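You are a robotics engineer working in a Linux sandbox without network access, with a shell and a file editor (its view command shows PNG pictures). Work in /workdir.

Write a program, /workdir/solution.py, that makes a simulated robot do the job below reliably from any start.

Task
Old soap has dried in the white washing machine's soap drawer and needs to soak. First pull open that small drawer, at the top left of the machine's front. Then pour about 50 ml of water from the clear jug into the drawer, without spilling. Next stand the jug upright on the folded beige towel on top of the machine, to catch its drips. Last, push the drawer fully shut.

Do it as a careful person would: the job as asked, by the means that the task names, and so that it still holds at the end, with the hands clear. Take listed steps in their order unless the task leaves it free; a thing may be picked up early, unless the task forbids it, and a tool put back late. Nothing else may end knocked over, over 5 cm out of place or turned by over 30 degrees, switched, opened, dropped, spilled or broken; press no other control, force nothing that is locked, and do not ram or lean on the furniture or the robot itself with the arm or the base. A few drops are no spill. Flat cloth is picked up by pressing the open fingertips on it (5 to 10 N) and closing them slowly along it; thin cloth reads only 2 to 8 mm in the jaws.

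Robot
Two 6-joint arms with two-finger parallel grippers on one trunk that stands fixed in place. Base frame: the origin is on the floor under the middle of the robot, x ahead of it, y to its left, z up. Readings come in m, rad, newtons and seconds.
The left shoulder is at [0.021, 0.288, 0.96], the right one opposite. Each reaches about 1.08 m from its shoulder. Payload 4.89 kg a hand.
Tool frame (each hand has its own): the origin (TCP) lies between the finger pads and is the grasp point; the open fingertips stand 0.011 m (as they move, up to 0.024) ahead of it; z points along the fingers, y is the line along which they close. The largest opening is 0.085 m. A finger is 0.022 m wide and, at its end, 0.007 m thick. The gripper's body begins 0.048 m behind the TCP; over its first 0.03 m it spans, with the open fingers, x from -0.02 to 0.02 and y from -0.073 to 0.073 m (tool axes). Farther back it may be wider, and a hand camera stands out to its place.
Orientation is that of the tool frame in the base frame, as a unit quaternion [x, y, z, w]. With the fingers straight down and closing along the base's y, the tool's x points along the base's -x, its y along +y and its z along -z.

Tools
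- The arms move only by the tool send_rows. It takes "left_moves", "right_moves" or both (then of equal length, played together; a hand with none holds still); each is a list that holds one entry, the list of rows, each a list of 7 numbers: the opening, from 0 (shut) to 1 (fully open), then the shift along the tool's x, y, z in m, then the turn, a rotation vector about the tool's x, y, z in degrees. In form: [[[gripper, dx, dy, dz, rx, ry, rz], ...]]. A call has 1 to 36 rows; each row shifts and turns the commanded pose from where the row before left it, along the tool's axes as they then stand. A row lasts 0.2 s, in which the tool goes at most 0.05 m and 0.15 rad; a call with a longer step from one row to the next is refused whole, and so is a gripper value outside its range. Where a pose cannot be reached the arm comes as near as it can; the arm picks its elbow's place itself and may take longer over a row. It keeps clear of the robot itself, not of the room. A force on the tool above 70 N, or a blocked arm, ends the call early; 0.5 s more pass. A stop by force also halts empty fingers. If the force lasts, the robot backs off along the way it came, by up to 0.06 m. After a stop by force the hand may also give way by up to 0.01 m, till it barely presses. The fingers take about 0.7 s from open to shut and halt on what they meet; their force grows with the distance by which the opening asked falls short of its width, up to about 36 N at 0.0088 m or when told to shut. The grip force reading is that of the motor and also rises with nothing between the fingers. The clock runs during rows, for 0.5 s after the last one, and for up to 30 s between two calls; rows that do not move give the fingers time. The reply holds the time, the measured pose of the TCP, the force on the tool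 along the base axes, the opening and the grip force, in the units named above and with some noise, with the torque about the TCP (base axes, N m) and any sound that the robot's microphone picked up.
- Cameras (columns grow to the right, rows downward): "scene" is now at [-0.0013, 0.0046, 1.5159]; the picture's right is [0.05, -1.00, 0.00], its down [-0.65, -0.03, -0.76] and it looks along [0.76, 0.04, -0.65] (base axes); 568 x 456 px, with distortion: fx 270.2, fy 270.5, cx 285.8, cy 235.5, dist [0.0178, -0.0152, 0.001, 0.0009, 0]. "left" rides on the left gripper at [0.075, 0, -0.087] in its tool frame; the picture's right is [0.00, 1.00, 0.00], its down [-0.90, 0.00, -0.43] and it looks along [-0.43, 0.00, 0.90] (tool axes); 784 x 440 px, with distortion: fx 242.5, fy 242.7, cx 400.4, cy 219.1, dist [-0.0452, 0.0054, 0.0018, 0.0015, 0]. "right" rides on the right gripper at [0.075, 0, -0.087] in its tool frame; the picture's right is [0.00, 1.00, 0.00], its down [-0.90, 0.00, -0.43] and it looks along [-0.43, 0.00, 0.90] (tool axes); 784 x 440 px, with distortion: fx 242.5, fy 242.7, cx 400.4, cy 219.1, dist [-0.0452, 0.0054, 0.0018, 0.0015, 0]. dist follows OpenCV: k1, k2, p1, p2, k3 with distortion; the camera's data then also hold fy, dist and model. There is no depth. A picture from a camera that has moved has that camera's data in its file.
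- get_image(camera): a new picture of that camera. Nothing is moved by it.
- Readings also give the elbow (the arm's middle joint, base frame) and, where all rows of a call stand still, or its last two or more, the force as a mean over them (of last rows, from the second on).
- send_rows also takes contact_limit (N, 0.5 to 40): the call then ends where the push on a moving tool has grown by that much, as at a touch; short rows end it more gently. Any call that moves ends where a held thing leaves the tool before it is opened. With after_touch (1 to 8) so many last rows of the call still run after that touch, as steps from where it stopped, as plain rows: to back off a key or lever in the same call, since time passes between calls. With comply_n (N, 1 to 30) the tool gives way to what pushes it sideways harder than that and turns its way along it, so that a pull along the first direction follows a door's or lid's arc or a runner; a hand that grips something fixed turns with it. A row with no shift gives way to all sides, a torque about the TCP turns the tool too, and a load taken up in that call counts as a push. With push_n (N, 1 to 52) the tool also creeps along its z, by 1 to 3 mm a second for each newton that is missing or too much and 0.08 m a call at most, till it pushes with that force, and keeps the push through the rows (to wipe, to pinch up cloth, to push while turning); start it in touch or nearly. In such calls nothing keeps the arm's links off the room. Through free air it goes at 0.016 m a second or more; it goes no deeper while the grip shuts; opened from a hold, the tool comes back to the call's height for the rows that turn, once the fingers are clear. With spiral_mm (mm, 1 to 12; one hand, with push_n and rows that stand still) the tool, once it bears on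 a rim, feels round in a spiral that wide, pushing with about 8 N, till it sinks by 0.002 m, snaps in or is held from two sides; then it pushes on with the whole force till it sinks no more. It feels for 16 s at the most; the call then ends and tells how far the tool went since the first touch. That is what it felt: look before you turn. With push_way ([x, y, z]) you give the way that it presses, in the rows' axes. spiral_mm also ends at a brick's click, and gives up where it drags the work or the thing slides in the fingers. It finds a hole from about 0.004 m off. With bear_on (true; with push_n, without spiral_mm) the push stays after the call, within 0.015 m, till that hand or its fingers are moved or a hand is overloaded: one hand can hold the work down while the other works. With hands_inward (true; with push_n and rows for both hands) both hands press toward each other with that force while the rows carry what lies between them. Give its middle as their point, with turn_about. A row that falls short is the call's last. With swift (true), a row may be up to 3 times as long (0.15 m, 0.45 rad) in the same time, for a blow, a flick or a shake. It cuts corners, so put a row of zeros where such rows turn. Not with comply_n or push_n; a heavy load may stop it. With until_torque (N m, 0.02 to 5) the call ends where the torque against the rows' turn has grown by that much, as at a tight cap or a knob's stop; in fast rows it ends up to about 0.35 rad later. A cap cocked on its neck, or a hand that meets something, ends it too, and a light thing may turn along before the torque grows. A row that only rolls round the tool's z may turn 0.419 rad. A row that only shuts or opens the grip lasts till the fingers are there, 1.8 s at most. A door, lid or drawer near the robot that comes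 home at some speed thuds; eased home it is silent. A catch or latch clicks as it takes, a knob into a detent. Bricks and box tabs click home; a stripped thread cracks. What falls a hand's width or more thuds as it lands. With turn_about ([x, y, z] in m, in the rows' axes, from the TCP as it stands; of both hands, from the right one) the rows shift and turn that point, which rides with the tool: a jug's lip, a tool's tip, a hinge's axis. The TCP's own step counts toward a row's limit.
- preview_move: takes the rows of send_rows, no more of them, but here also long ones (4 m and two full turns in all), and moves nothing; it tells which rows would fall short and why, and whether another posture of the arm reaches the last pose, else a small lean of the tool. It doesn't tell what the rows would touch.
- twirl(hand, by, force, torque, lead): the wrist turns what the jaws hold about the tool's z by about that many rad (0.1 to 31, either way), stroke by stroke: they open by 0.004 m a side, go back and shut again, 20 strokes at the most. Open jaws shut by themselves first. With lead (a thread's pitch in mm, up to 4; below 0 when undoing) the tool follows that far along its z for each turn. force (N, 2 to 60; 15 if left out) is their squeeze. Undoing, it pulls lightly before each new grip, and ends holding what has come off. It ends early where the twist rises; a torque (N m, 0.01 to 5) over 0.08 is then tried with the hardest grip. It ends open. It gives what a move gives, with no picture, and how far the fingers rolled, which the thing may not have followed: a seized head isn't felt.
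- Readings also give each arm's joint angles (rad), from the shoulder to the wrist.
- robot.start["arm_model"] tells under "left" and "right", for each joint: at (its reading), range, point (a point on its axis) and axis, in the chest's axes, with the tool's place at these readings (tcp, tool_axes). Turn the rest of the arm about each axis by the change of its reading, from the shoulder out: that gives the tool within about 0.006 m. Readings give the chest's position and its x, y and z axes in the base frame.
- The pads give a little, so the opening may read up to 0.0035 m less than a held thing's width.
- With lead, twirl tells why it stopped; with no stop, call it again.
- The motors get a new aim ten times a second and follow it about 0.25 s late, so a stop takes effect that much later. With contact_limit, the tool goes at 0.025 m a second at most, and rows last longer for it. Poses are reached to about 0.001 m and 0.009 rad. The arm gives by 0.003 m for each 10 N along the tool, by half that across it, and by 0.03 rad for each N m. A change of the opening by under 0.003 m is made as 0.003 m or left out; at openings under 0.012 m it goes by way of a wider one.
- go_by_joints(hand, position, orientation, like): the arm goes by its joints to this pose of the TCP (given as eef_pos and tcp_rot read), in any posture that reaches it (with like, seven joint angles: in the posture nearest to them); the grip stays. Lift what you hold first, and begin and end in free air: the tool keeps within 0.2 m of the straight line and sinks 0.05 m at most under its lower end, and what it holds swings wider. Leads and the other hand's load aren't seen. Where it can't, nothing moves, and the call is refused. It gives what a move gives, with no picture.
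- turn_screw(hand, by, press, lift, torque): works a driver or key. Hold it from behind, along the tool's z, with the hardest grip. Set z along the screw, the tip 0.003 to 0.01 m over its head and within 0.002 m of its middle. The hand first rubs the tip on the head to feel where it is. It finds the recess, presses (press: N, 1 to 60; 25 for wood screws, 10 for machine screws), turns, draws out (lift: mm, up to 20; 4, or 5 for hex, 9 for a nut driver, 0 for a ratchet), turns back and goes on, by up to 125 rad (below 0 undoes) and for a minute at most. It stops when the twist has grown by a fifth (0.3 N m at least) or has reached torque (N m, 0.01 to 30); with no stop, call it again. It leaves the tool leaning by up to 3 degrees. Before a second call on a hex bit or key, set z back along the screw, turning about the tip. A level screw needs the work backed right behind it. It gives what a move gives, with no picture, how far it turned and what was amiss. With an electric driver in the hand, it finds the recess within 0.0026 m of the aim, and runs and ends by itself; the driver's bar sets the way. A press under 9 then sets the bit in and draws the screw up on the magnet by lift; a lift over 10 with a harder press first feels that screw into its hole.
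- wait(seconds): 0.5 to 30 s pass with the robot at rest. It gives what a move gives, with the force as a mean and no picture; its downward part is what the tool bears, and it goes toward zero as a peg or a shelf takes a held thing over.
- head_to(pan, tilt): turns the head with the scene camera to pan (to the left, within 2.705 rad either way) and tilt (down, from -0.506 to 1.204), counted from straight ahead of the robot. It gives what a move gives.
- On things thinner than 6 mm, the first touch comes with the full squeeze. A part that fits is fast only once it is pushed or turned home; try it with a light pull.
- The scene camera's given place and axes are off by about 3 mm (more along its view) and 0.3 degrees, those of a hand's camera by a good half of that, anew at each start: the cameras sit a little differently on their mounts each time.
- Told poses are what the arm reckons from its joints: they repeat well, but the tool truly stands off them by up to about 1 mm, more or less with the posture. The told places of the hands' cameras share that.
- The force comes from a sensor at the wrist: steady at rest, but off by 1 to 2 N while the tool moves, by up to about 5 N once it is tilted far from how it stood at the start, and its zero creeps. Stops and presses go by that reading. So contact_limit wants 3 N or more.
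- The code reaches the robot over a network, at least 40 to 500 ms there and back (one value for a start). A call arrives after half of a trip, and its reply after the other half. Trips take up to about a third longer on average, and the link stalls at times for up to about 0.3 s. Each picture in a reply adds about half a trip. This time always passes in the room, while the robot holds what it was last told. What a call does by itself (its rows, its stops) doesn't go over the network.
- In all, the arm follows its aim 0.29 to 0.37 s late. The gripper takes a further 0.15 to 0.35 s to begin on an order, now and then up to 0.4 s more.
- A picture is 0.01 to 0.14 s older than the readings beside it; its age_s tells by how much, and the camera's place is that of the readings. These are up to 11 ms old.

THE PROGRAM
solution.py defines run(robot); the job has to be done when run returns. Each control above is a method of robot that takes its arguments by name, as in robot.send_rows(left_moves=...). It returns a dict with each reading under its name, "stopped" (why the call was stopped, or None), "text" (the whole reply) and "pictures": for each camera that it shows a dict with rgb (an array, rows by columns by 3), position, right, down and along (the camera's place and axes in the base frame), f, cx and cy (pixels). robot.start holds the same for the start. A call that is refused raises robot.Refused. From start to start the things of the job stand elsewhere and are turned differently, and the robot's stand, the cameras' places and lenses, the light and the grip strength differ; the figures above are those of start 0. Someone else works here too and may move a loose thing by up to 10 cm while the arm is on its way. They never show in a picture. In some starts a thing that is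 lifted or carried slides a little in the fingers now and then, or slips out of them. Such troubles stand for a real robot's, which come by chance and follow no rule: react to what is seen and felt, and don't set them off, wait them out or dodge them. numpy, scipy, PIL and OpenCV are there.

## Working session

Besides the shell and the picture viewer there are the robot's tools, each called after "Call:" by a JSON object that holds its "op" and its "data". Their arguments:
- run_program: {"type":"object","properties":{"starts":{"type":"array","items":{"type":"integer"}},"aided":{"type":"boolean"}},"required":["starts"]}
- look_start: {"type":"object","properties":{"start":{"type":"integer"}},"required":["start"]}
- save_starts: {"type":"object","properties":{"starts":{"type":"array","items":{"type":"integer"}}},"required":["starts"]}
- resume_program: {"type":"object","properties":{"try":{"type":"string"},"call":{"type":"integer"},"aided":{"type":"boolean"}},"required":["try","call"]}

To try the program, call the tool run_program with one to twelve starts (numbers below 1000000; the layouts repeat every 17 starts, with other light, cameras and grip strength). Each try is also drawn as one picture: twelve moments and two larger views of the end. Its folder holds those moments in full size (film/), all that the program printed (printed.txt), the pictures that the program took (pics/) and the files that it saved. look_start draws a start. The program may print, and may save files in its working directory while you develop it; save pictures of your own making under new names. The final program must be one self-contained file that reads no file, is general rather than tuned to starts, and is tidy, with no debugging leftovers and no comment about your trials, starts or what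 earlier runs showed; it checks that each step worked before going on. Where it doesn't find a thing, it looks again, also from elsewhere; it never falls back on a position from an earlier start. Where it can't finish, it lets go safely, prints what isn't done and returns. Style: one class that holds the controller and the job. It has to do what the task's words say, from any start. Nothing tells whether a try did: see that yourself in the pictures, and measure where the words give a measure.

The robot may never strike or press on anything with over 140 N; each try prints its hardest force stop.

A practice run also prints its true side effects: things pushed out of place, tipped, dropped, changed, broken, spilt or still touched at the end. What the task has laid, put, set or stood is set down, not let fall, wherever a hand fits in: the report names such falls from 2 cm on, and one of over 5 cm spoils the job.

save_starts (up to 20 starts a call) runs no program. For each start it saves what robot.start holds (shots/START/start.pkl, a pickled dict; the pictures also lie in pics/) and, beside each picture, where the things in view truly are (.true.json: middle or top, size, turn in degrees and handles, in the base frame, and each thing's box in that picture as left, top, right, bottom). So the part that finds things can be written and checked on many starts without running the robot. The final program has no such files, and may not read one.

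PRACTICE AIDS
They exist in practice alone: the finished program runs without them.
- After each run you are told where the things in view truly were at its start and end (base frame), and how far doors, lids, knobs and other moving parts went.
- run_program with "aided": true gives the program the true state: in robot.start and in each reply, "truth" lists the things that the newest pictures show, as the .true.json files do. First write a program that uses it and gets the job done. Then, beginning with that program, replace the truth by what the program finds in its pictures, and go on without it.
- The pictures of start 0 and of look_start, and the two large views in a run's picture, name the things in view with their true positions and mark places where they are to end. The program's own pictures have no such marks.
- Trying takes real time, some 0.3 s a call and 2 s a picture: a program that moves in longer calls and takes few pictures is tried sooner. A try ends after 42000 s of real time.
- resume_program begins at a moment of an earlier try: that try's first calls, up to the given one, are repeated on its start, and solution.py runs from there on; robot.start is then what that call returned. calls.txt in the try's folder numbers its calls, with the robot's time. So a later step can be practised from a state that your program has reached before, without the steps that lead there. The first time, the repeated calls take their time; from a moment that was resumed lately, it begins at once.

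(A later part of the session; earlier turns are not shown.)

View /tmp/z.png

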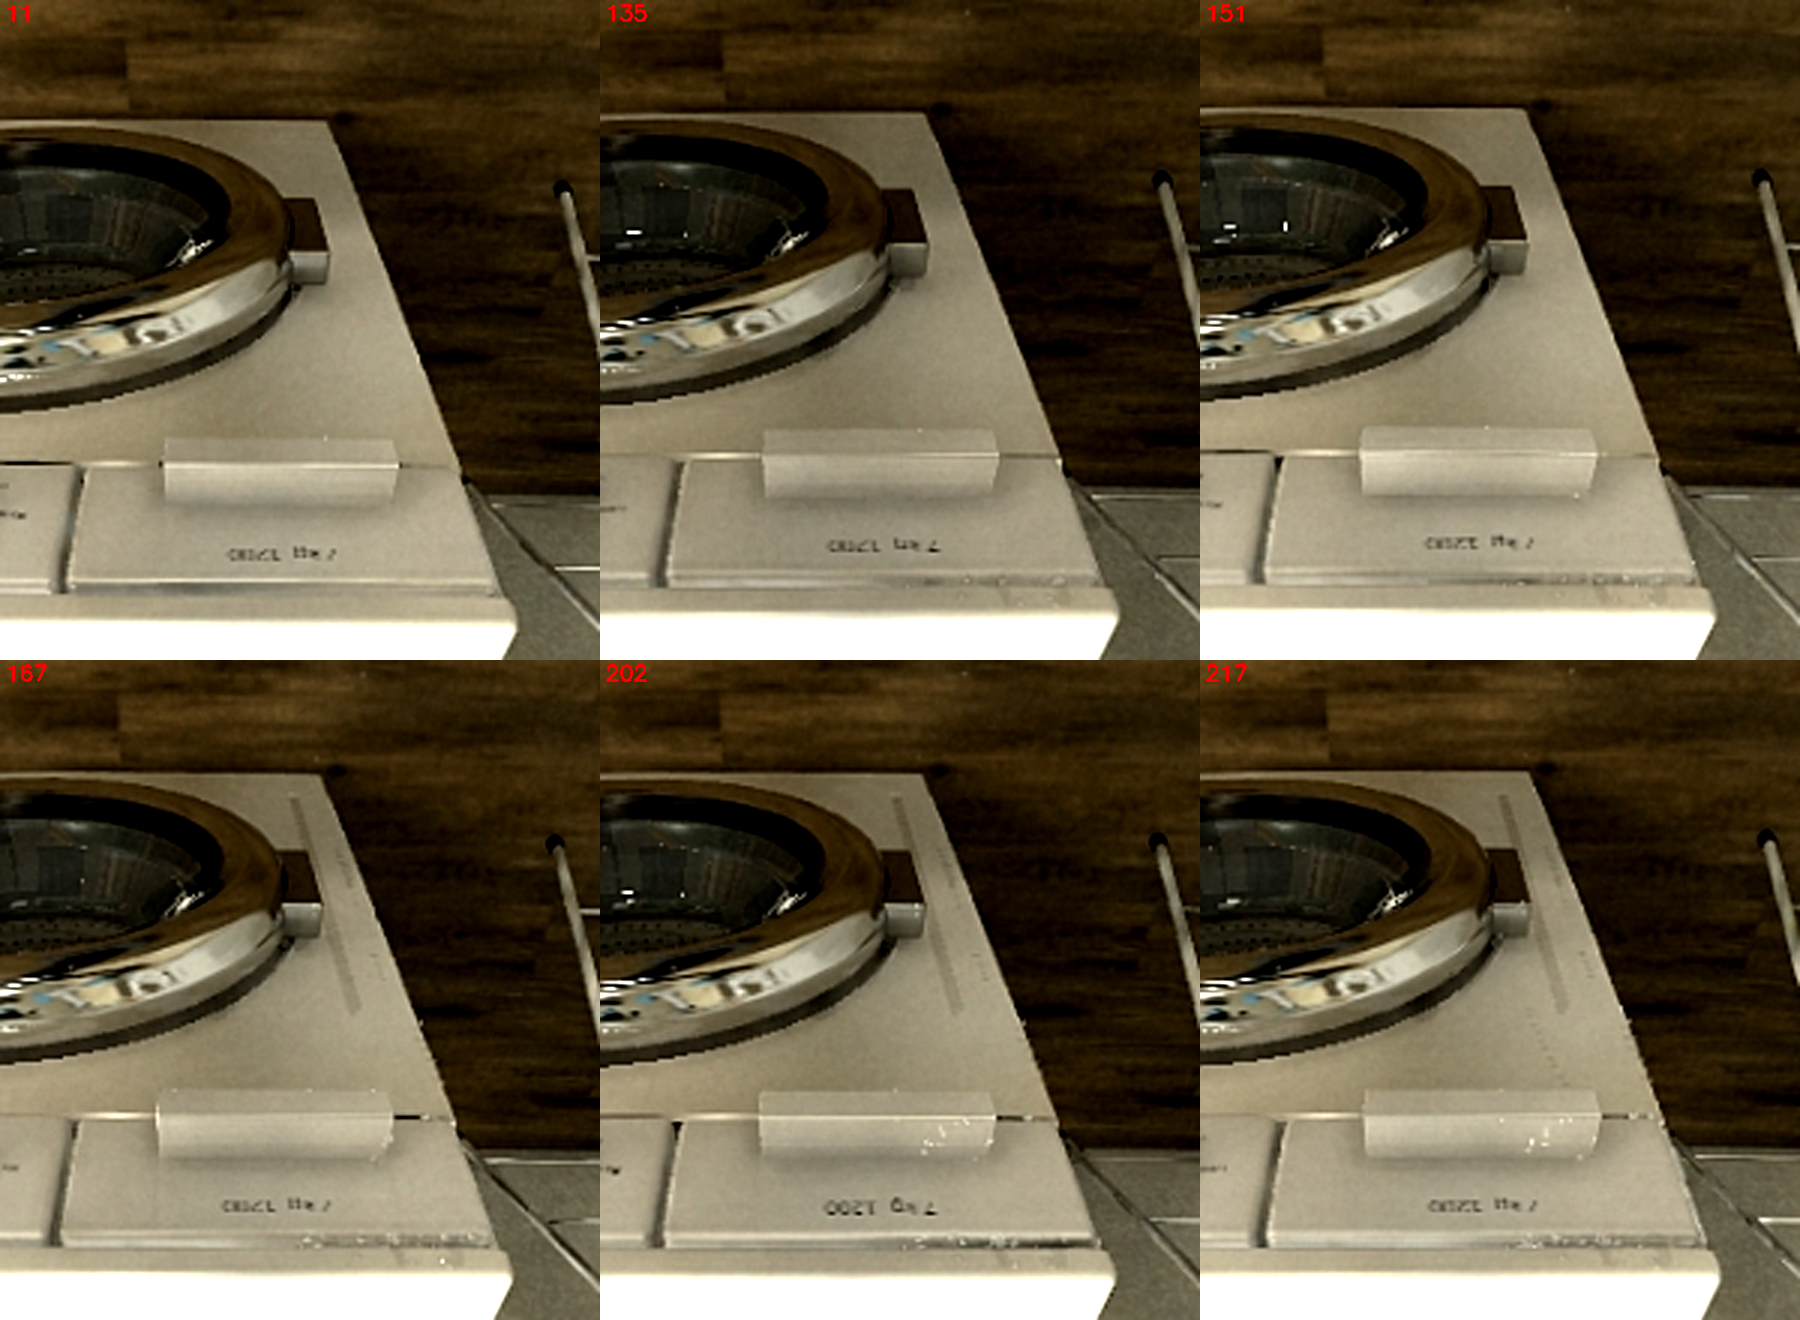

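```bash
cd /workdir; for d in runs/020_start50 runs/020_start51 runs/022_start2; do echo == $d; grep -E "contact_limit': (4|15|25|35|40)\}" $d/printed.txt | cut -c1-140; done; echo; grep -h "contact_limit': 4}" runs/0{19,20,22,23}_*/printed.txt | cut -c1-110; grep -il "click" runs/*/printed.txt | head; grep -h -i "sound" runs/*/printed.txt | cut -c1-200 | sort | uniq -c | sort -rn | head -8
cd dev; python3 - <<'E'
import cv2,numpy as np,glob
I=[]
for r in sorted(glob.glob('/workdir/runs/02[47]_*')):
    f=sorted(glob.glob(r+'/pics/*_right.png'))[-1]
    im=cv2.imread(f)[30:215,340:520]
    im=cv2.resize(im,None,fx=2.5,fy=2.5,interpolation=cv2.INTER_CUBIC); im=np.clip((im.astype(float)-30)*170/(im[330:380,100:300].mean()-30),0,255).astype(np.uint8); cv2.putText(im,r[-2:],(5,20),0,0.7,(0,0,255),2); I.append(im)
cv2.imwrite('/tmp/z.png',np.vstack([np.hstack(I[i:i+4]) for i in (0,4,8)]))
E
```

```text
== runs/020_start50
  r t28.8 w96 n2 [0.0037 0.0003 0.7549] F [-3.6, -1.1, 2.0] w 0.0473 {'contact_limit': 4} stopped in row 2 (right hand): the force on the to
  r t232.1 w8415 n18 [ 0.0013 -0.0001  0.8058] F [-1.2, -0.2, 0.4] w 0.0 {'contact_limit': 15} stopped in row 11 (right hand): the force on 
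  r t236.8 w8811 n16 [0.0031 0.0004 0.8058] F [-2.3, 0.0, 1.2] w 0.0 {'contact_limit': 25} stopped in row 11 (right hand): the force on the 
== runs/020_start51
  r t23.6 w80 n2 [-0.0017  0.0005  0.7543] F [1.5, 0.1, -0.9] w 0.0471 {'contact_limit': 4} stopped in row 2 (right hand): the force on the 
  r t199.7 w7712 n19 [0.0032 0.0005 0.8059] F [-0.7, 0.3, -0.6] w 0.0 {'contact_limit': 15} stopped in row 14 (right hand): the force on the
== runs/022_start2
  r t23.2 w80 n2 [-0.0053 -0.0004  0.7548] F [-4.5, -2.2, -0.5] w 0.0473 {'contact_limit': 4} stopped in row 2 (right hand): the force on th
  r t189.6 w820 n18 [0.0023 0.0005 0.8058] F [-2.8, -1.0, -0.4] w 0.0 {'contact_limit': 15} stopped in row 12 (right hand): the force on the

  r t21.9 w102 n2 [ 0.0027 -0.0005  0.7537] F [-6.7, 3.0, -4.0] w 0.0473 {'contact_limit': 4} stopped in row 2
  r t21.7 w101 n2 [-0.0002  0.0002  0.7545] F [-4.5, -3.6, -0.4] w 0.0471 {'contact_limit': 4} stopped in row 
  r t23.1 w110 n2 [0.0025 0.0006 0.7537] F [-2.7, 2.3, -3.5] w 0.0471 {'contact_limit': 4} stopped in row 2 (r
  r t21.9 w81 n2 [ 0.0012 -0.0005  0.7541] F [-2.6, 2.8, 0.5] w 0.0473 {'contact_limit': 4} stopped in row 2 (
  r t23.0 w113 n2 [ 0.0018 -0.      0.7538] F [-6.1, 0.5, 0.9] w 0.0472 {'contact_limit': 4} stopped in row 2 
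  r t22.8 w115 n2 [-0.0022  0.0008  0.7547] F [-2.6, -1.5, -3.5] w 0.0473 {'contact_limit': 4} stopped in row 
  r t21.5 w114 n2 [-0.0023 -0.0003  0.7539] F [1.0, -0.9, 2.1] w 0.0473 {'contact_limit': 4} stopped in row 2 
  r t23.4 w82 n2 [ 0.0003 -0.0003  0.7542] F [-2.1, 0.8, -0.9] w 0.0473 {'contact_limit': 4} stopped in row 2 
  r t26.0 w126 n2 [-0.002  -0.0002  0.7539] F [-0.6, 2.8, -2.2] w 0.0473 {'contact_limit': 4} stopped in row 2
  r t21.9 w107 n2 [-0.0037 -0.0004  0.7536] F [-0.6, 3.0, 2.4] w 0.0472 {'contact_limit': 4} stopped in row 2 
  r t23.0 w80 n2 [ 0.0022 -0.0008  0.7544] F [-1.5, 2.6, 0.6] w 0.0474 {'contact_limit': 4} stopped in row 2 (
  r t24.1 w86 n2 [ 0.0017 -0.0003  0.7538] F [-5.0, -2.1, 1.7] w 0.0472 {'contact_limit': 4} stopped in row 2 
  r t26.3 w86 n2 [ 0.0023 -0.0004  0.7543] F [-1.8, -2.6, -1.4] w 0.0473 {'contact_limit': 4} stopped in row 2
  r t22.1 w79 n2 [-0.0011 -0.0001  0.7545] F [-2.8, 1.0, -5.0] w 0.0472 {'contact_limit': 4} stopped in row 2 
  r t25.6 w87 n2 [ 0.0019 -0.0003  0.7545] F [-2.7, -6.4, -1.5] w 0.0473 {'contact_limit': 4} stopped in row 2
  r t25.1 w86 n2 [ 0.0026 -0.0001  0.7543] F [-1.7, -3.9, 2.0] w 0.0473 {'contact_limit': 4} stopped in row 2 
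  r t28.8 w96 n2 [0.0037 0.0003 0.7549] F [-3.6, -1.1, 2.0] w 0.0473 {'contact_limit': 4} stopped in row 2 (ri
  r t23.6 w80 n2 [-0.0017  0.0005  0.7543] F [1.5, 0.1, -0.9] w 0.0471 {'contact_limit': 4} stopped in row 2 (
  r t23.1 w83 n2 [ 0.0027 -0.0001  0.7537] F [-3.3, 0.3, -0.1] w 0.0472 {'contact_limit': 4} stopped in row 2 
  r t23.2 w80 n2 [-0.0053 -0.0004  0.7548] F [-4.5, -2.2, -0.5] w 0.0473 {'contact_limit': 4} stopped in row 2
  r t24.1 w85 n2 [0.0011 0.0001 0.7547] F [-0.9, -0.8, -2.9] w 0.0473 {'contact_limit': 4} stopped in row 2 (r
  r t22.5 w80 n2 [0.001  0.     0.7544] F [-5.7, 3.0, -0.5] w 0.0471 {'contact_limit': 4} stopped in row 2 (ri
  r t22.1 w81 n2 [ 0.0029 -0.0001  0.754 ] F [-3.6, -0.3, 0.5] w 0.0472 {'contact_limit': 4} stopped in row 2 
  r t24.8 w89 n2 [-0.0031  0.0011  0.7543] F [-0.4, -4.5, -0.9] w 0.0473 {'contact_limit': 4} stopped in row 2
  r t25.3 w88 n2 [0.0027 0.0001 0.7546] F [-4.7, -0.3, -0.2] w 0.0474 {'contact_limit': 4} stopped in row 2 (r
  r t23.9 w87 n2 [-0.0027  0.0002  0.7541] F [-1.1, -0.9, -2.5] w 0.0472 {'contact_limit': 4} stopped in row 2
  r t24.3 w80 n2 [-0.0005 -0.      0.7547] F [-1.9, 1.4, -0.6] w 0.0472 {'contact_limit': 4} stopped in row 2 
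  r t24.5 w79 n2 [0.0027 0.0001 0.754 ] F [3.6, 0.7, -1.2] w 0.0472 {'contact_limit': 4} stopped in row 2 (rig
  r t24.2 w75 n2 [ 0.0044 -0.0004  0.7541] F [-1.6, -0.9, -5.4] w 0.0473 {'contact_limit': 4} stopped in row 2
```

View /tmp/z.png

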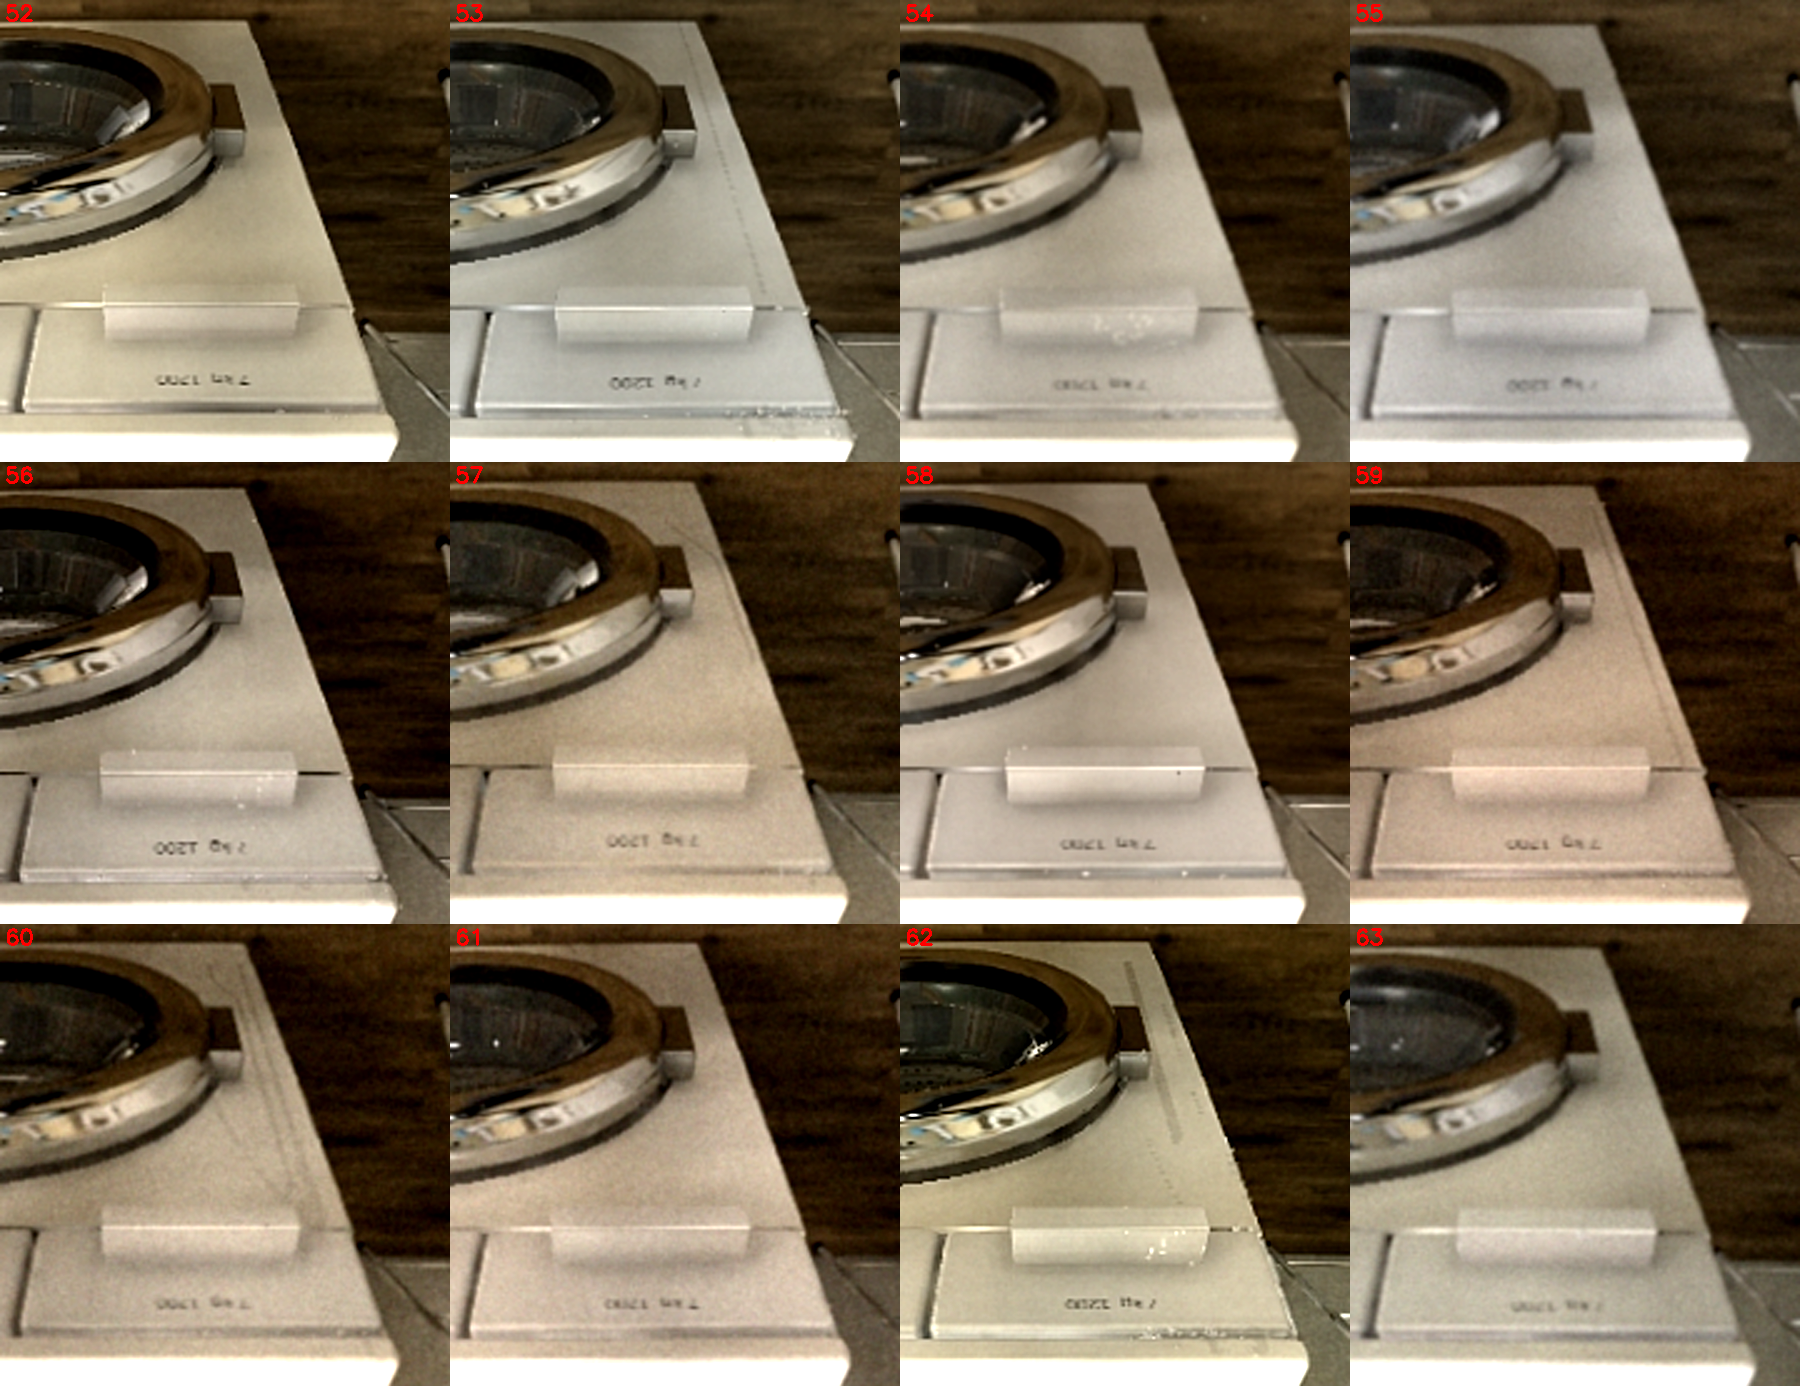

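```bash
cd /workdir/dev; python3 - <<'E'
import cv2,numpy as np
I=[]
d='/workdir/runs/024_start53/pics/'
for n in (75,93,113,130):
    im=cv2.imread(d+'%03d_right.png'%n)[160:440,0:200]
    im=cv2.resize(im,None,fx=2.3,fy=2.3,interpolation=cv2.INTER_CUBIC); cv2.putText(im,str(n),(5,20),0,0.7,(0,0,255),2); I.append(im)
d='/workdir/runs/027_start62/pics/'
J=[]
for n in (72,85,87,90):
    im=cv2.imread(d+'%03d_right.png'%n)[0:180,345:475]
    im=cv2.resize(im,(I[0].shape[1],I[0].shape[0]),interpolation=cv2.INTER_CUBIC); cv2.putText(im,str(n),(5,20),0,0.7,(0,0,255),2); J.append(im)
cv2.imwrite('/tmp/z.png',np.vstack([np.hstack(I),np.hstack(J)]))
E
```

```text
(no output)
```

View /tmp/z.png

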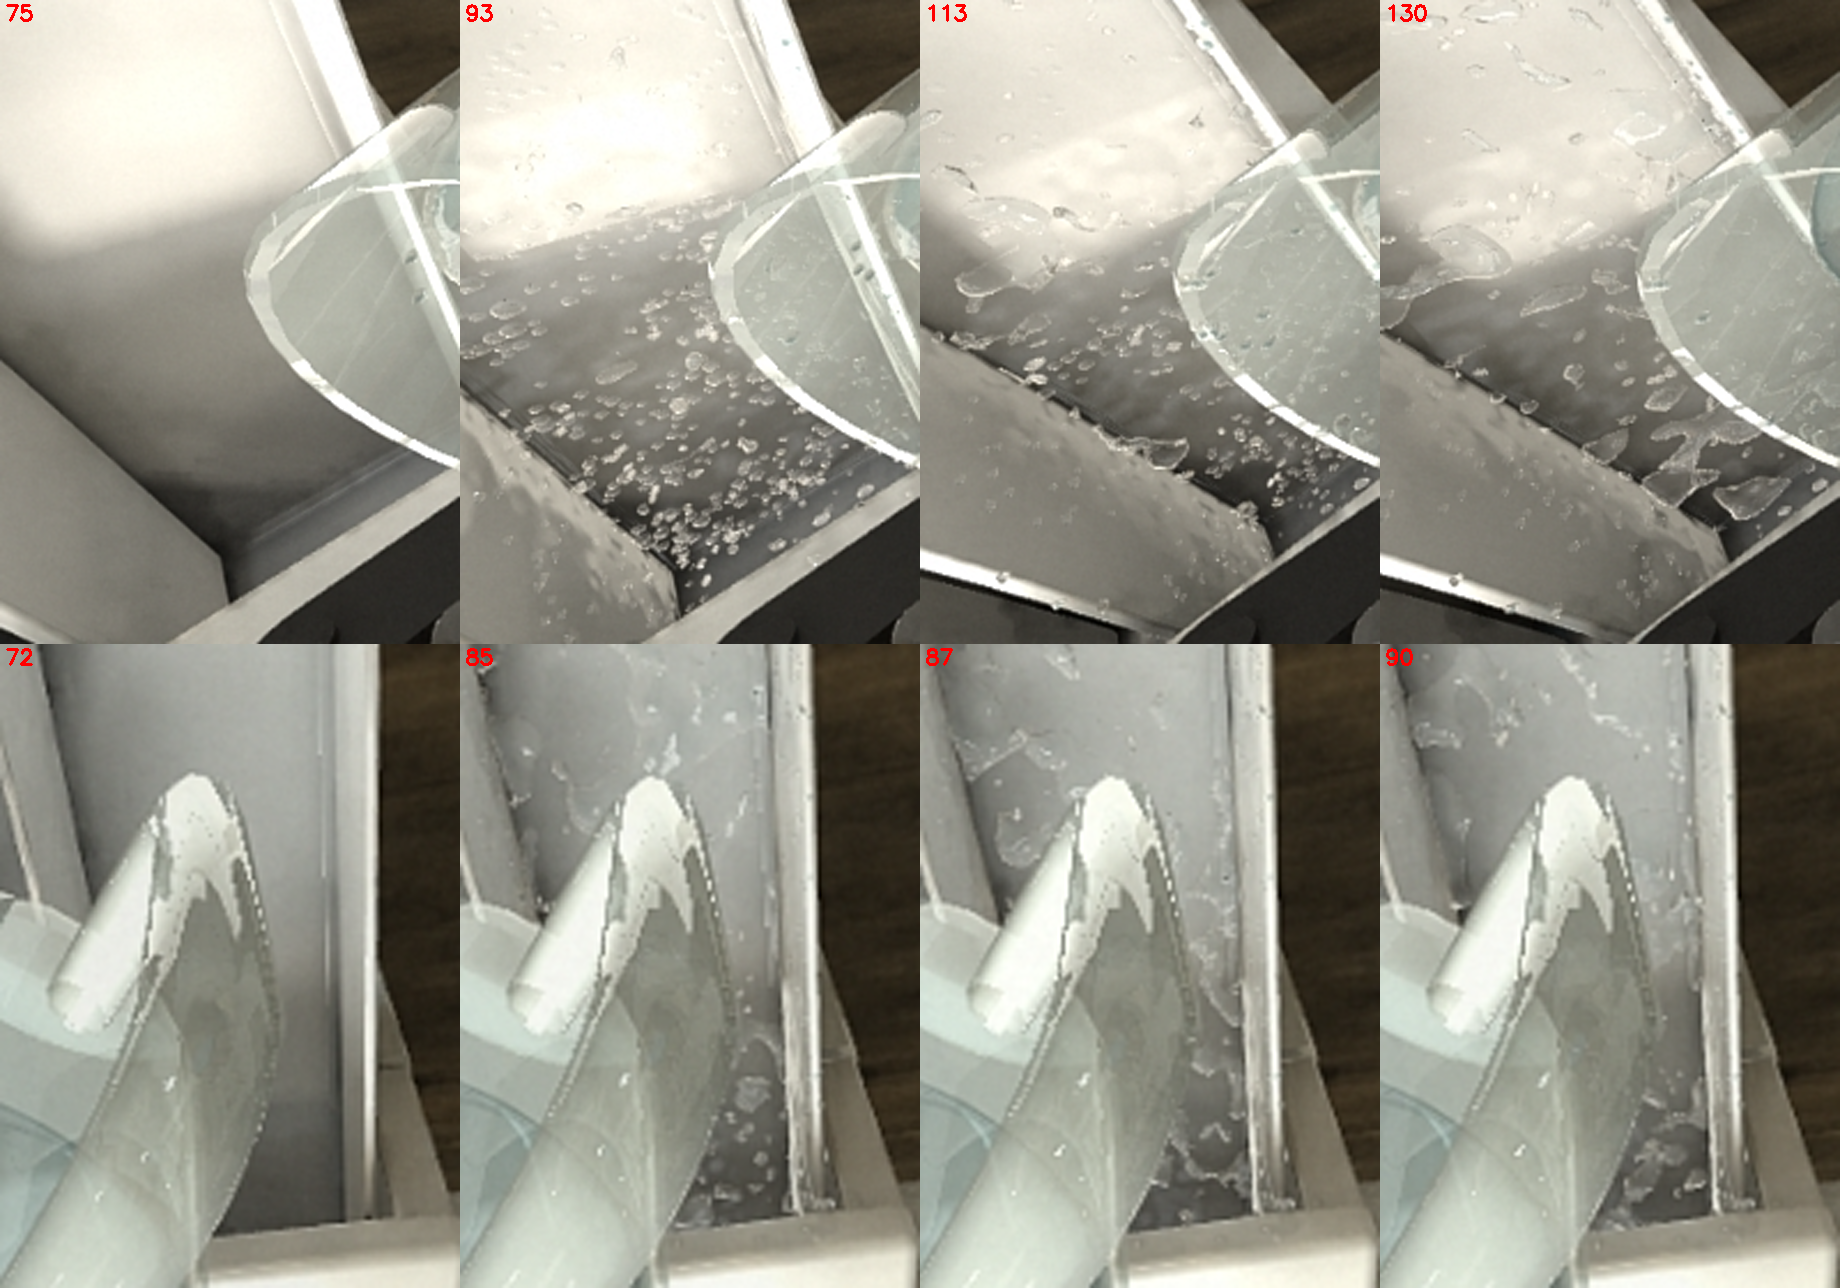

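```bash
cd /workdir && cat dev/mk.sh && wc -l dev/p*.py solution.py && cat dev/p0_head.py
```

```text
#!/bin/sh
cd /workdir; cat dev/p0_head.py dev/p1_arm.py dev/p2_plan.py dev/p3_see.py dev/p5_job.py dev/$1.py > solution.py; python3 -m pyflakes solution.py 2>/dev/null; python3 -c "import ast;ast.parse(open('solution.py').read())"; wc solution.py
   116 dev/p0_head.py
   207 dev/p1_arm.py
   115 dev/p2_plan.py
   306 dev/p3_see.py
    20 dev/p4_tmp.py
   433 dev/p5_job.py
    16 dev/pour0.py
  1181 solution.py
  2394 total
"""Open the soap drawer, pour 50 ml into it, stand the jug on the towel and shut the drawer.

Poses are 4x4 matrices, often stacked. The machine's frame lies on the floor under the grip of the
shut drawer, x into the machine and y to the left. The jug's lies in its foot, x toward the handle.
"""
from itertools import product

import cv2
import numpy as np
from scipy.spatial.transform import Rotation, Slerp

X, Y, Z = np.eye(3)
SIDE = {"left": 1, "right": -1}
JOINT_LOW = np.array([-2.967, -1.658, 0.25, -1.152, 0.2, -3.054])
JOINT_HIGH = np.array([2.967, 1.955, 2.862, 4.765, 2.94, 3.054])
HAND_CAMERA = np.array([0.075, 0.0, -0.087])
ROW_SECONDS, CALL_SECONDS, GUARDED_SPEED = 0.2, 3.9, 0.025

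TOP = 0.85
TOWEL_TOP, TOWEL_PRESSED = 0.905, 0.894
DRAWER_OUT = 0.18
LIFT = 0.018
DOSE, DOSE_SLACK = 50.0, 6.0
OUTFLOW = 0.127
SHUT_DEPTH = 0.002
TRAY_SIDE, TRAY_RIM = 0.082, 0.814
LIP = [-0.057, 0.06]
NARROW_GAP, WIDE_GAP = 0.007, 0.028
JUG_HEIGHT, FOOT_RADIUS, RIM_RADIUS = 0.16, 0.0488, 0.0535
FLARE = (RIM_RADIUS - FOOT_RADIUS) / JUG_HEIGHT
WALL, FLOOR = 0.003, 0.004
PINCH_RADIUS = 0.0515


def shift(*offset):
    offset = np.stack(np.broadcast_arrays(*offset), -1) if len(offset) == 3 else np.asarray(offset[0])
    pose = np.tile(np.eye(4), offset.shape[:-1] + (1, 1))
    pose[..., :3, 3] = offset
    return pose


def turn(axis, angle):
    pose = np.tile(np.eye(4), np.shape(angle) + (1, 1))
    first, second = (axis + 1) % 3, (axis + 2) % 3
    pose[..., first, first] = pose[..., second, second] = np.cos(angle)
    pose[..., second, first] = np.sin(angle)
    pose[..., first, second] = -np.sin(angle)
    return pose


def apply(pose, points):
    return np.asarray(points) @ np.swapaxes(pose[..., :3, :3], -1, -2) + pose[..., None, :3, 3]


def heading(pose):
    return np.arctan2(pose[..., 1, 0], pose[..., 0, 0])


def wrapped(angle):
    return (angle + np.pi) % (2 * np.pi) - np.pi


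def smooth(part):
    part = np.clip(part, 0, 1)
    return part * part * (3 - 2 * part)


def pointing(pitch, bearing=0.0):
    """Tool turned to point pitch degrees below the level, with its camera underneath."""
    return turn(2, np.radians(bearing)) @ turn(1, np.radians(90 + np.asarray(pitch)))


def polar(radius, angle, height):
    return np.stack(np.broadcast_arrays(radius * np.cos(angle), radius * np.sin(angle), height), -1)


def ring(radius, height, count):
    return polar(radius, np.linspace(0, 2 * np.pi, count + 1), height)


def radius_at(height):
    return FOOT_RADIUS + FLARE * height


def outline(corners, step):
    legs = [np.linspace(a, b, max(1, round(norm(np.subtract(a, b)) / step)), endpoint=False)
            for a, b in zip(corners, corners[1:])]
    return np.vstack(legs + [corners[-1]])


def planar(places):
    return shift(places[..., 0], places[..., 1], 0) @ turn(2, places[..., 2])


def grid(*ranges):
    return np.array(list(product(*ranges)), float)


inv = np.linalg.inv
norm = np.linalg.norm


class SoapDrawerJob:
    def __init__(self, robot):
        self.robot = robot
        self.state = robot.start
        self.aim = {hand: self.measured(hand) for hand in SIDE}
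        self.grip = {hand: 1.0 for hand in SIDE}
        self.random = np.random.default_rng(0)
        self.machine = self.jug = self.towel = self.bottle = None
        self.opening = 0.0
        self.felt = False
        self.holder = self.hold = None
        self.empty_weight = 0.0
        self.full = self.peak_sag = None
```

```bash
cd /workdir && sed -n 1,330p dev/p5_job.py
```

```text
    # ---- Looking around ----

    def rest(self):
        for hand in SIDE:
            self.travel(hand, self.rest_pose(hand))

    def get_ready(self):
        for hand in SIDE:
            rest = self.rest_pose(hand)
            self.slide(hand, shift(0, 0, rest[2, 3] - self.aim[hand][2, 3]) @ self.aim[hand], rest)
        self.find_machine()
        self.survey()
        self.refine_machine(self.view_drawer())

    def views_of_top(self):
        yield self.look("scene")
        for across in (-0.05, -0.25):
            self.grip["right"] = 1.0
            self.travel("right", self.machine @ self.viewpoint([0.22, across, TOP], 0.48, 60, 0))
            yield self.look("right")

    def survey(self):
        known = self.jug, self.towel, self.bottle
        for picture in self.views_of_top():
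            self.jug = self.towel = self.bottle = None
            self.jug = self.glimpse_jug(picture)
            self.see_bottle([picture])
            if self.see_towel([picture]) and self.jug is not None:
                return
        self.jug, self.towel, self.bottle = known
        raise RuntimeError("the jug or the towel is not to be seen on the machine")

    def find_jug(self):
        for attempt in range(4):
            pictures, poses = [], []
            for bearing in ((50, -5), (35, 10))[attempt % 2]:
                picture = self.look_at("right", self.jug[:3, 3] + 0.08 * Z, bearing)
                pose, score = (None, 0) if picture is None else self.fit_jug(picture, self.jug, 0.12)
                if score > 0.5:
                    pictures.append(picture)
                    poses.append(pose)
                    self.jug = self.standing(pose)
            if len(poses) >= (2 if attempt < 2 else 1) and norm((poses[0] - poses[-1])[:3, 3]) < 0.015:
                self.jug = shift(self.jug[:3, 3]) @ turn(2, self.fit_handle(pictures, poses))
                self.see_bottle(pictures)
                return
            if not poses:
                self.rest()
                self.survey()
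        raise RuntimeError("the jug is not to be seen standing on the machine")

    def jug_still_there(self, hand):
        pose, score = self.fit_jug(self.look(hand), self.jug, 0.016)
        moved = norm((pose - self.jug)[:2, 3])
        if score > 0.45:
            self.jug = self.standing(pose)
        return score > 0.45 and moved < 0.011

    # ---- The drawer ----

    def depth(self):
        """How far the right hand's TCP has come along the drawer's way, from the grip of the shut drawer."""
        return (inv(self.machine) @ self.measured("right"))[0, 3]

    def view_drawer(self):
        self.grip["right"] = 1.0
        self.travel("right", self.machine @ self.viewpoint([-0.06, -0.03, 0.82], 0.3, 58, 0))
        return self.look("right")

    def inspect_drawer(self):
        seen = self.seen_opening(self.view_drawer())
        if abs(seen - self.opening) > 0.012:
            self.opening = seen

    def pull_by_grip(self):
        """Pinches the drawer's grip and draws it out as far as the trunk leaves room for the wrist."""
        level = pointing(2, 15) @ turn(2, -np.pi / 2)
        before = self.machine @ shift(-self.opening - 0.04, 0, 0.7545) @ level
        inward = self.machine[:3, 0]
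        self.grip["right"] = 0.55
        self.travel("right", shift(0.15 * Z) @ before @ turn(0, -0.3))
        self.slide("right", shift(0.1 * Z) @ before, before)
        if not self.slide("right", shift(0.06 * inward) @ before, contact_limit=4):
            self.slide("right", before)
            return
        if not self.felt and abs(self.depth()) < 0.012:
            self.machine, self.felt = self.machine @ shift(self.depth(), 0, 0), True
        self.opening = max(0.0, -self.depth())
        self.slide("right", shift(-0.004 * inward) @ self.aim["right"])
        self.set_grip("right", 0)
        if 0.015 < self.state["right_width"] < 0.035:
            wrist = (self.aim["right"] @ shift(0, 0, -0.242))[0, 3]
            pull = np.clip(wrist - 0.252, 0.02, 0.085)
            self.slide("right", shift(-pull * inward) @ self.aim["right"], stride=0.01)
            self.opening += pull
        self.set_grip("right", 0.55)
        clear = shift(-0.028 * inward) @ self.aim["right"]
        self.slide("right", clear, shift(0.1 * Z) @ clear, shift(0.15 * Z) @ clear @ turn(0, -0.3))

    def pull_by_wall(self):
        """Hooks the shut fingers behind the drawer's front and draws it the rest of the way."""
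        def at(opening, height):
            return self.machine @ shift(0.057 - opening, 0.039, height) @ pointing(85)

        self.grip["right"] = 0
        self.travel("right", at(self.opening - 0.01, 0.92))
        self.slide("right", at(self.opening - 0.01, 0.87))
        if not self.slide("right", at(self.opening - 0.01, 0.818), contact_limit=5):
            self.slide("right", at(DRAWER_OUT, 0.818), stride=0.01)
            self.slide("right", at(DRAWER_OUT - 0.012, 0.818))
            self.opening = DRAWER_OUT
        self.slide("right", shift(0.1 * Z) @ self.aim["right"])

    def open_drawer(self):
        for _ in range(6):
            self.inspect_drawer()
            if self.opening > DRAWER_OUT - 0.015:
                return
            if self.opening < 0.06:
                self.pull_by_grip()
            else:
                self.pull_by_wall()
        raise RuntimeError("the drawer does not come out")

    def shut_drawer(self):
        """Eases the drawer in, so that its water stays inside, and presses it past its catch."""
        def at(depth):
            return self.machine @ shift(depth, 0, 0.806) @ pointing(60)

        for _ in range(3):
            self.grip["right"] = 0
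            self.travel("right", shift(0.06 * Z) @ at(-self.opening - 0.03))
            self.slide("right", at(-self.opening - 0.03), at(-self.opening - 0.004), stride=0.02)
            self.slide("right", at(-0.01), stride=0.005)
            for force in (15, 25, 35, 40):
                self.slide("right", at(0.022), stride=0.0018, contact_limit=force)
                home = self.depth() > SHUT_DEPTH
                self.slide("right", at(-0.005), stride=0.005)
                if home:
                    break
            self.opening = 0.0
            self.slide("right", at(-0.05), shift(0.06 * Z) @ at(-0.06))
            self.inspect_drawer()
            if home and self.opening == 0:
                return
        raise RuntimeError("the drawer does not go home")

    # ---- Holding the jug ----

    def held_jug(self):
        return self.aim[self.holder] @ inv(self.hold)

    def weight(self, hand):
        self.state = self.robot.wait(seconds=0.5)
        return -self.state[hand + "_mean force"][2]

    def hangs(self):
        return self.weight(self.holder) - self.empty_weight > 2.5 and self.state[self.holder + "_width"] > 0.0015

    def check_hold(self, upright=True):
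        """Corrects the hold for what the jug has slid in the fingers. Gives the picture that shows it."""
        picture = self.look(self.holder)
        pose, score, _ = self.fit_hold(picture, upright)
        if score > 0.38:
            self.hold = inv(pose) @ self.aim[self.holder]
        return picture

    def sag(self):
        """Degrees by which the jug is tipped less than the pads that hold it."""
        return np.degrees(np.arcsin(self.hold[2, 1])) * np.sign(np.dot(self.hold[:2, 1], self.hold[:2, 3]))

    def firmly_held(self):
        """Whether the pads lie deep and flat on the wall, with the camera far enough aside to see the level."""
        return self.hold[2, 3] < JUG_HEIGHT - 0.012 and abs(self.sag()) < 11.5 and self.hold[2, 0] < -0.05

    def take(self, hand, hold):
        """Pinches the jug and lifts it a little. Tells whether it hangs in the hand."""
        self.grip[hand] = 0.45
        self.travel(hand, self.jug @ hold @ shift(0, 0, -0.075))
        if not self.jug_still_there(hand):
            return False
        self.slide(hand, self.jug @ hold @ shift(0, 0, -0.06))
        if self.slide(hand, self.jug @ hold, contact_limit=3.5) or not self.jug_still_there(hand):
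            self.withdraw(hand)
            return False
        self.slide(hand, self.jug @ hold)
        self.empty_weight = self.weight(hand)
        self.set_grip(hand, 0)
        self.holder, self.hold, self.peak_sag = hand, hold, -np.inf
        self.slide(hand, shift(LIFT * Z) @ self.aim[hand], stride=0.006)
        if not self.hangs():
            self.set_down()
            return False
        self.check_hold()
        return True

    def withdraw(self, hand):
        self.slide(hand, self.aim[hand] @ shift(0, 0, -0.075), stride=0.02)

    def release(self):
        hand, self.jug = self.holder, self.standing(self.held_jug())
        self.holder = self.hold = None
        self.set_grip(hand, 0.45)
        self.withdraw(hand)

    def set_down(self):
        """Lowers the jug till what is under it bears its weight, and lets go."""
        hand = self.holder
        drop = (self.held_jug() - self.standing(self.held_jug()))[2, 3]
        load = self.weight(hand) - self.empty_weight
        if load > 2:
            self.slide(hand, shift(-(drop + 0.014) * Z) @ self.aim[hand], stride=0.0025, contact_limit=3)
            for _ in range(25):
                if self.weight(hand) - self.empty_weight < max(1.5, 0.3 * load):
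                    break
                self.slide(hand, shift(-0.002 * Z) @ self.aim[hand])
        self.release()

    def could_stand(self):
        """Whether the whole foot of the held jug is over the bare top or over the towel."""
        foot = apply(self.standing(self.held_jug()), ring(0.04, 0, 8))
        on_top = np.all(np.abs(apply(inv(self.machine), foot)[:, :2] - [0.3, -0.19]) < [0.275, 0.3])
        on_towel = np.all(np.abs(apply(inv(self.towel), foot)[:, :2]) < [0.12, 0.09], 1)
        return on_towel.all() or on_top and not on_towel.any()

    def after_slip(self):
        """The jug's weight has left the hand: lets go of it, unless it can be lifted off an unsafe place."""
        hand = self.holder
        if not self.could_stand():
            for _ in range(3):
                self.set_grip(hand, 0)
                if self.state[hand + "_grasp_force"] > 12:
                    break
            if self.state[hand + "_width"] > 0.0015:
                self.hold = shift(0, 0, LIFT) @ self.hold
                self.slide(hand, shift(LIFT * Z) @ self.aim[hand], stride=0.006)
                if self.hangs():
                    return
        self.release()

    def carry(self, plan):
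        """Carries the jug along the route that plan gives. Returns a picture on arrival, None if the jug got away."""
        for _ in range(5):
            poses = plan()
            if poses is None:
                return None
            stopped = self.slide(self.holder, *poses, stride=0.015, spin=0.09, contact_limit=3.5)
            if not self.hangs():
                self.after_slip()
                stopped = True
            if not self.holder:
                return None
            picture = self.check_hold()
            if not stopped:
                return picture
            self.see_towel([picture, self.look("scene")])
        raise RuntimeError("something is in the jug's way")

    def carry_to(self, spots):
        return self.carry(lambda: self.landing_route(self.holder, self.hold, self.held_jug(), spots()))

    def put_aside(self):
        """Stands a held jug at the front of the top; with no clear way there, wherever it can stand."""
        if self.holder:
            self.carry_to(self.near_spots)
        if self.holder and not self.could_stand():
            jug = self.held_jug()
            places = np.array([[*jug[:2, 3], max(jug[2, 3], TOP + LIFT)], self.near_spots()[0] + LIFT * Z])
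            self.carry(lambda: shift(places) @ turn(2, heading(jug)) @ self.hold)
        if self.holder:
            self.set_down()

    def fetch(self):
        """Brings a jug that stands too far off for the right hand to the front of the machine."""
        self.rest()
        hand, hold = self.plan_fetch()
        self.take(hand, hold)
        self.put_aside()
        self.travel(hand, self.rest_pose(hand))

    def pick_up(self, to_pour):
        for _ in range(6):
            self.find_jug()
            hold = self.plan_pinch(to_pour)
            if hold is None:
                self.fetch()
            elif self.take("right", hold):
                return
        raise RuntimeError("the jug could not be picked up")

    # ---- Pouring ----

    def bring_over_drawer(self):
        """Ends with the jug upright and firmly held over the drawer; gives the direction to pour in."""
        def plan():
            swing, room = self.best_swing(self.hold)
            if room < 0.004 or not self.firmly_held():
                return None
            return self.carry_route("right", self.hold, self.held_jug(), self.pouring(self.hold, swing, 0))

        for _ in range(8):
            if not self.holder:
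                self.pick_up(True)
            swing, room = self.best_swing(self.hold)
            miss = inv(self.held_jug()) @ self.pouring(self.hold, swing, 0) - np.eye(4)
            if room >= 0.004 and self.firmly_held() and norm(miss[:3, 3]) < 0.008 and norm(miss[:3, :3]) < 0.1:
                return swing
            if self.carry(plan) is None:
                self.put_aside()
        raise RuntimeError("the jug could not be brought over the drawer")

    def gauge(self):
        """Millilitres in the held jug, once three pictures agree on its level."""
        levels = []
        for _ in range(8):
            self.state = self.robot.wait(seconds=0.5)
            pose, score, level = self.fit_hold(self.look("right"))
            if score > 0.38:
                self.hold = inv(pose) @ self.aim["right"]
                levels.append(level)
            if len(levels) >= 3 and np.ptp(levels[-3:]) < 0.0007:
                return self.volume(np.mean(levels[-3:]))
        if len(levels) < 3:
            raise RuntimeError("the water's level cannot be read")
        return self.volume(np.median(levels))

    def tip(self, swing, brimming, peak):
        """Tips the jug briefly to peak degrees and tells whether it got there.
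```

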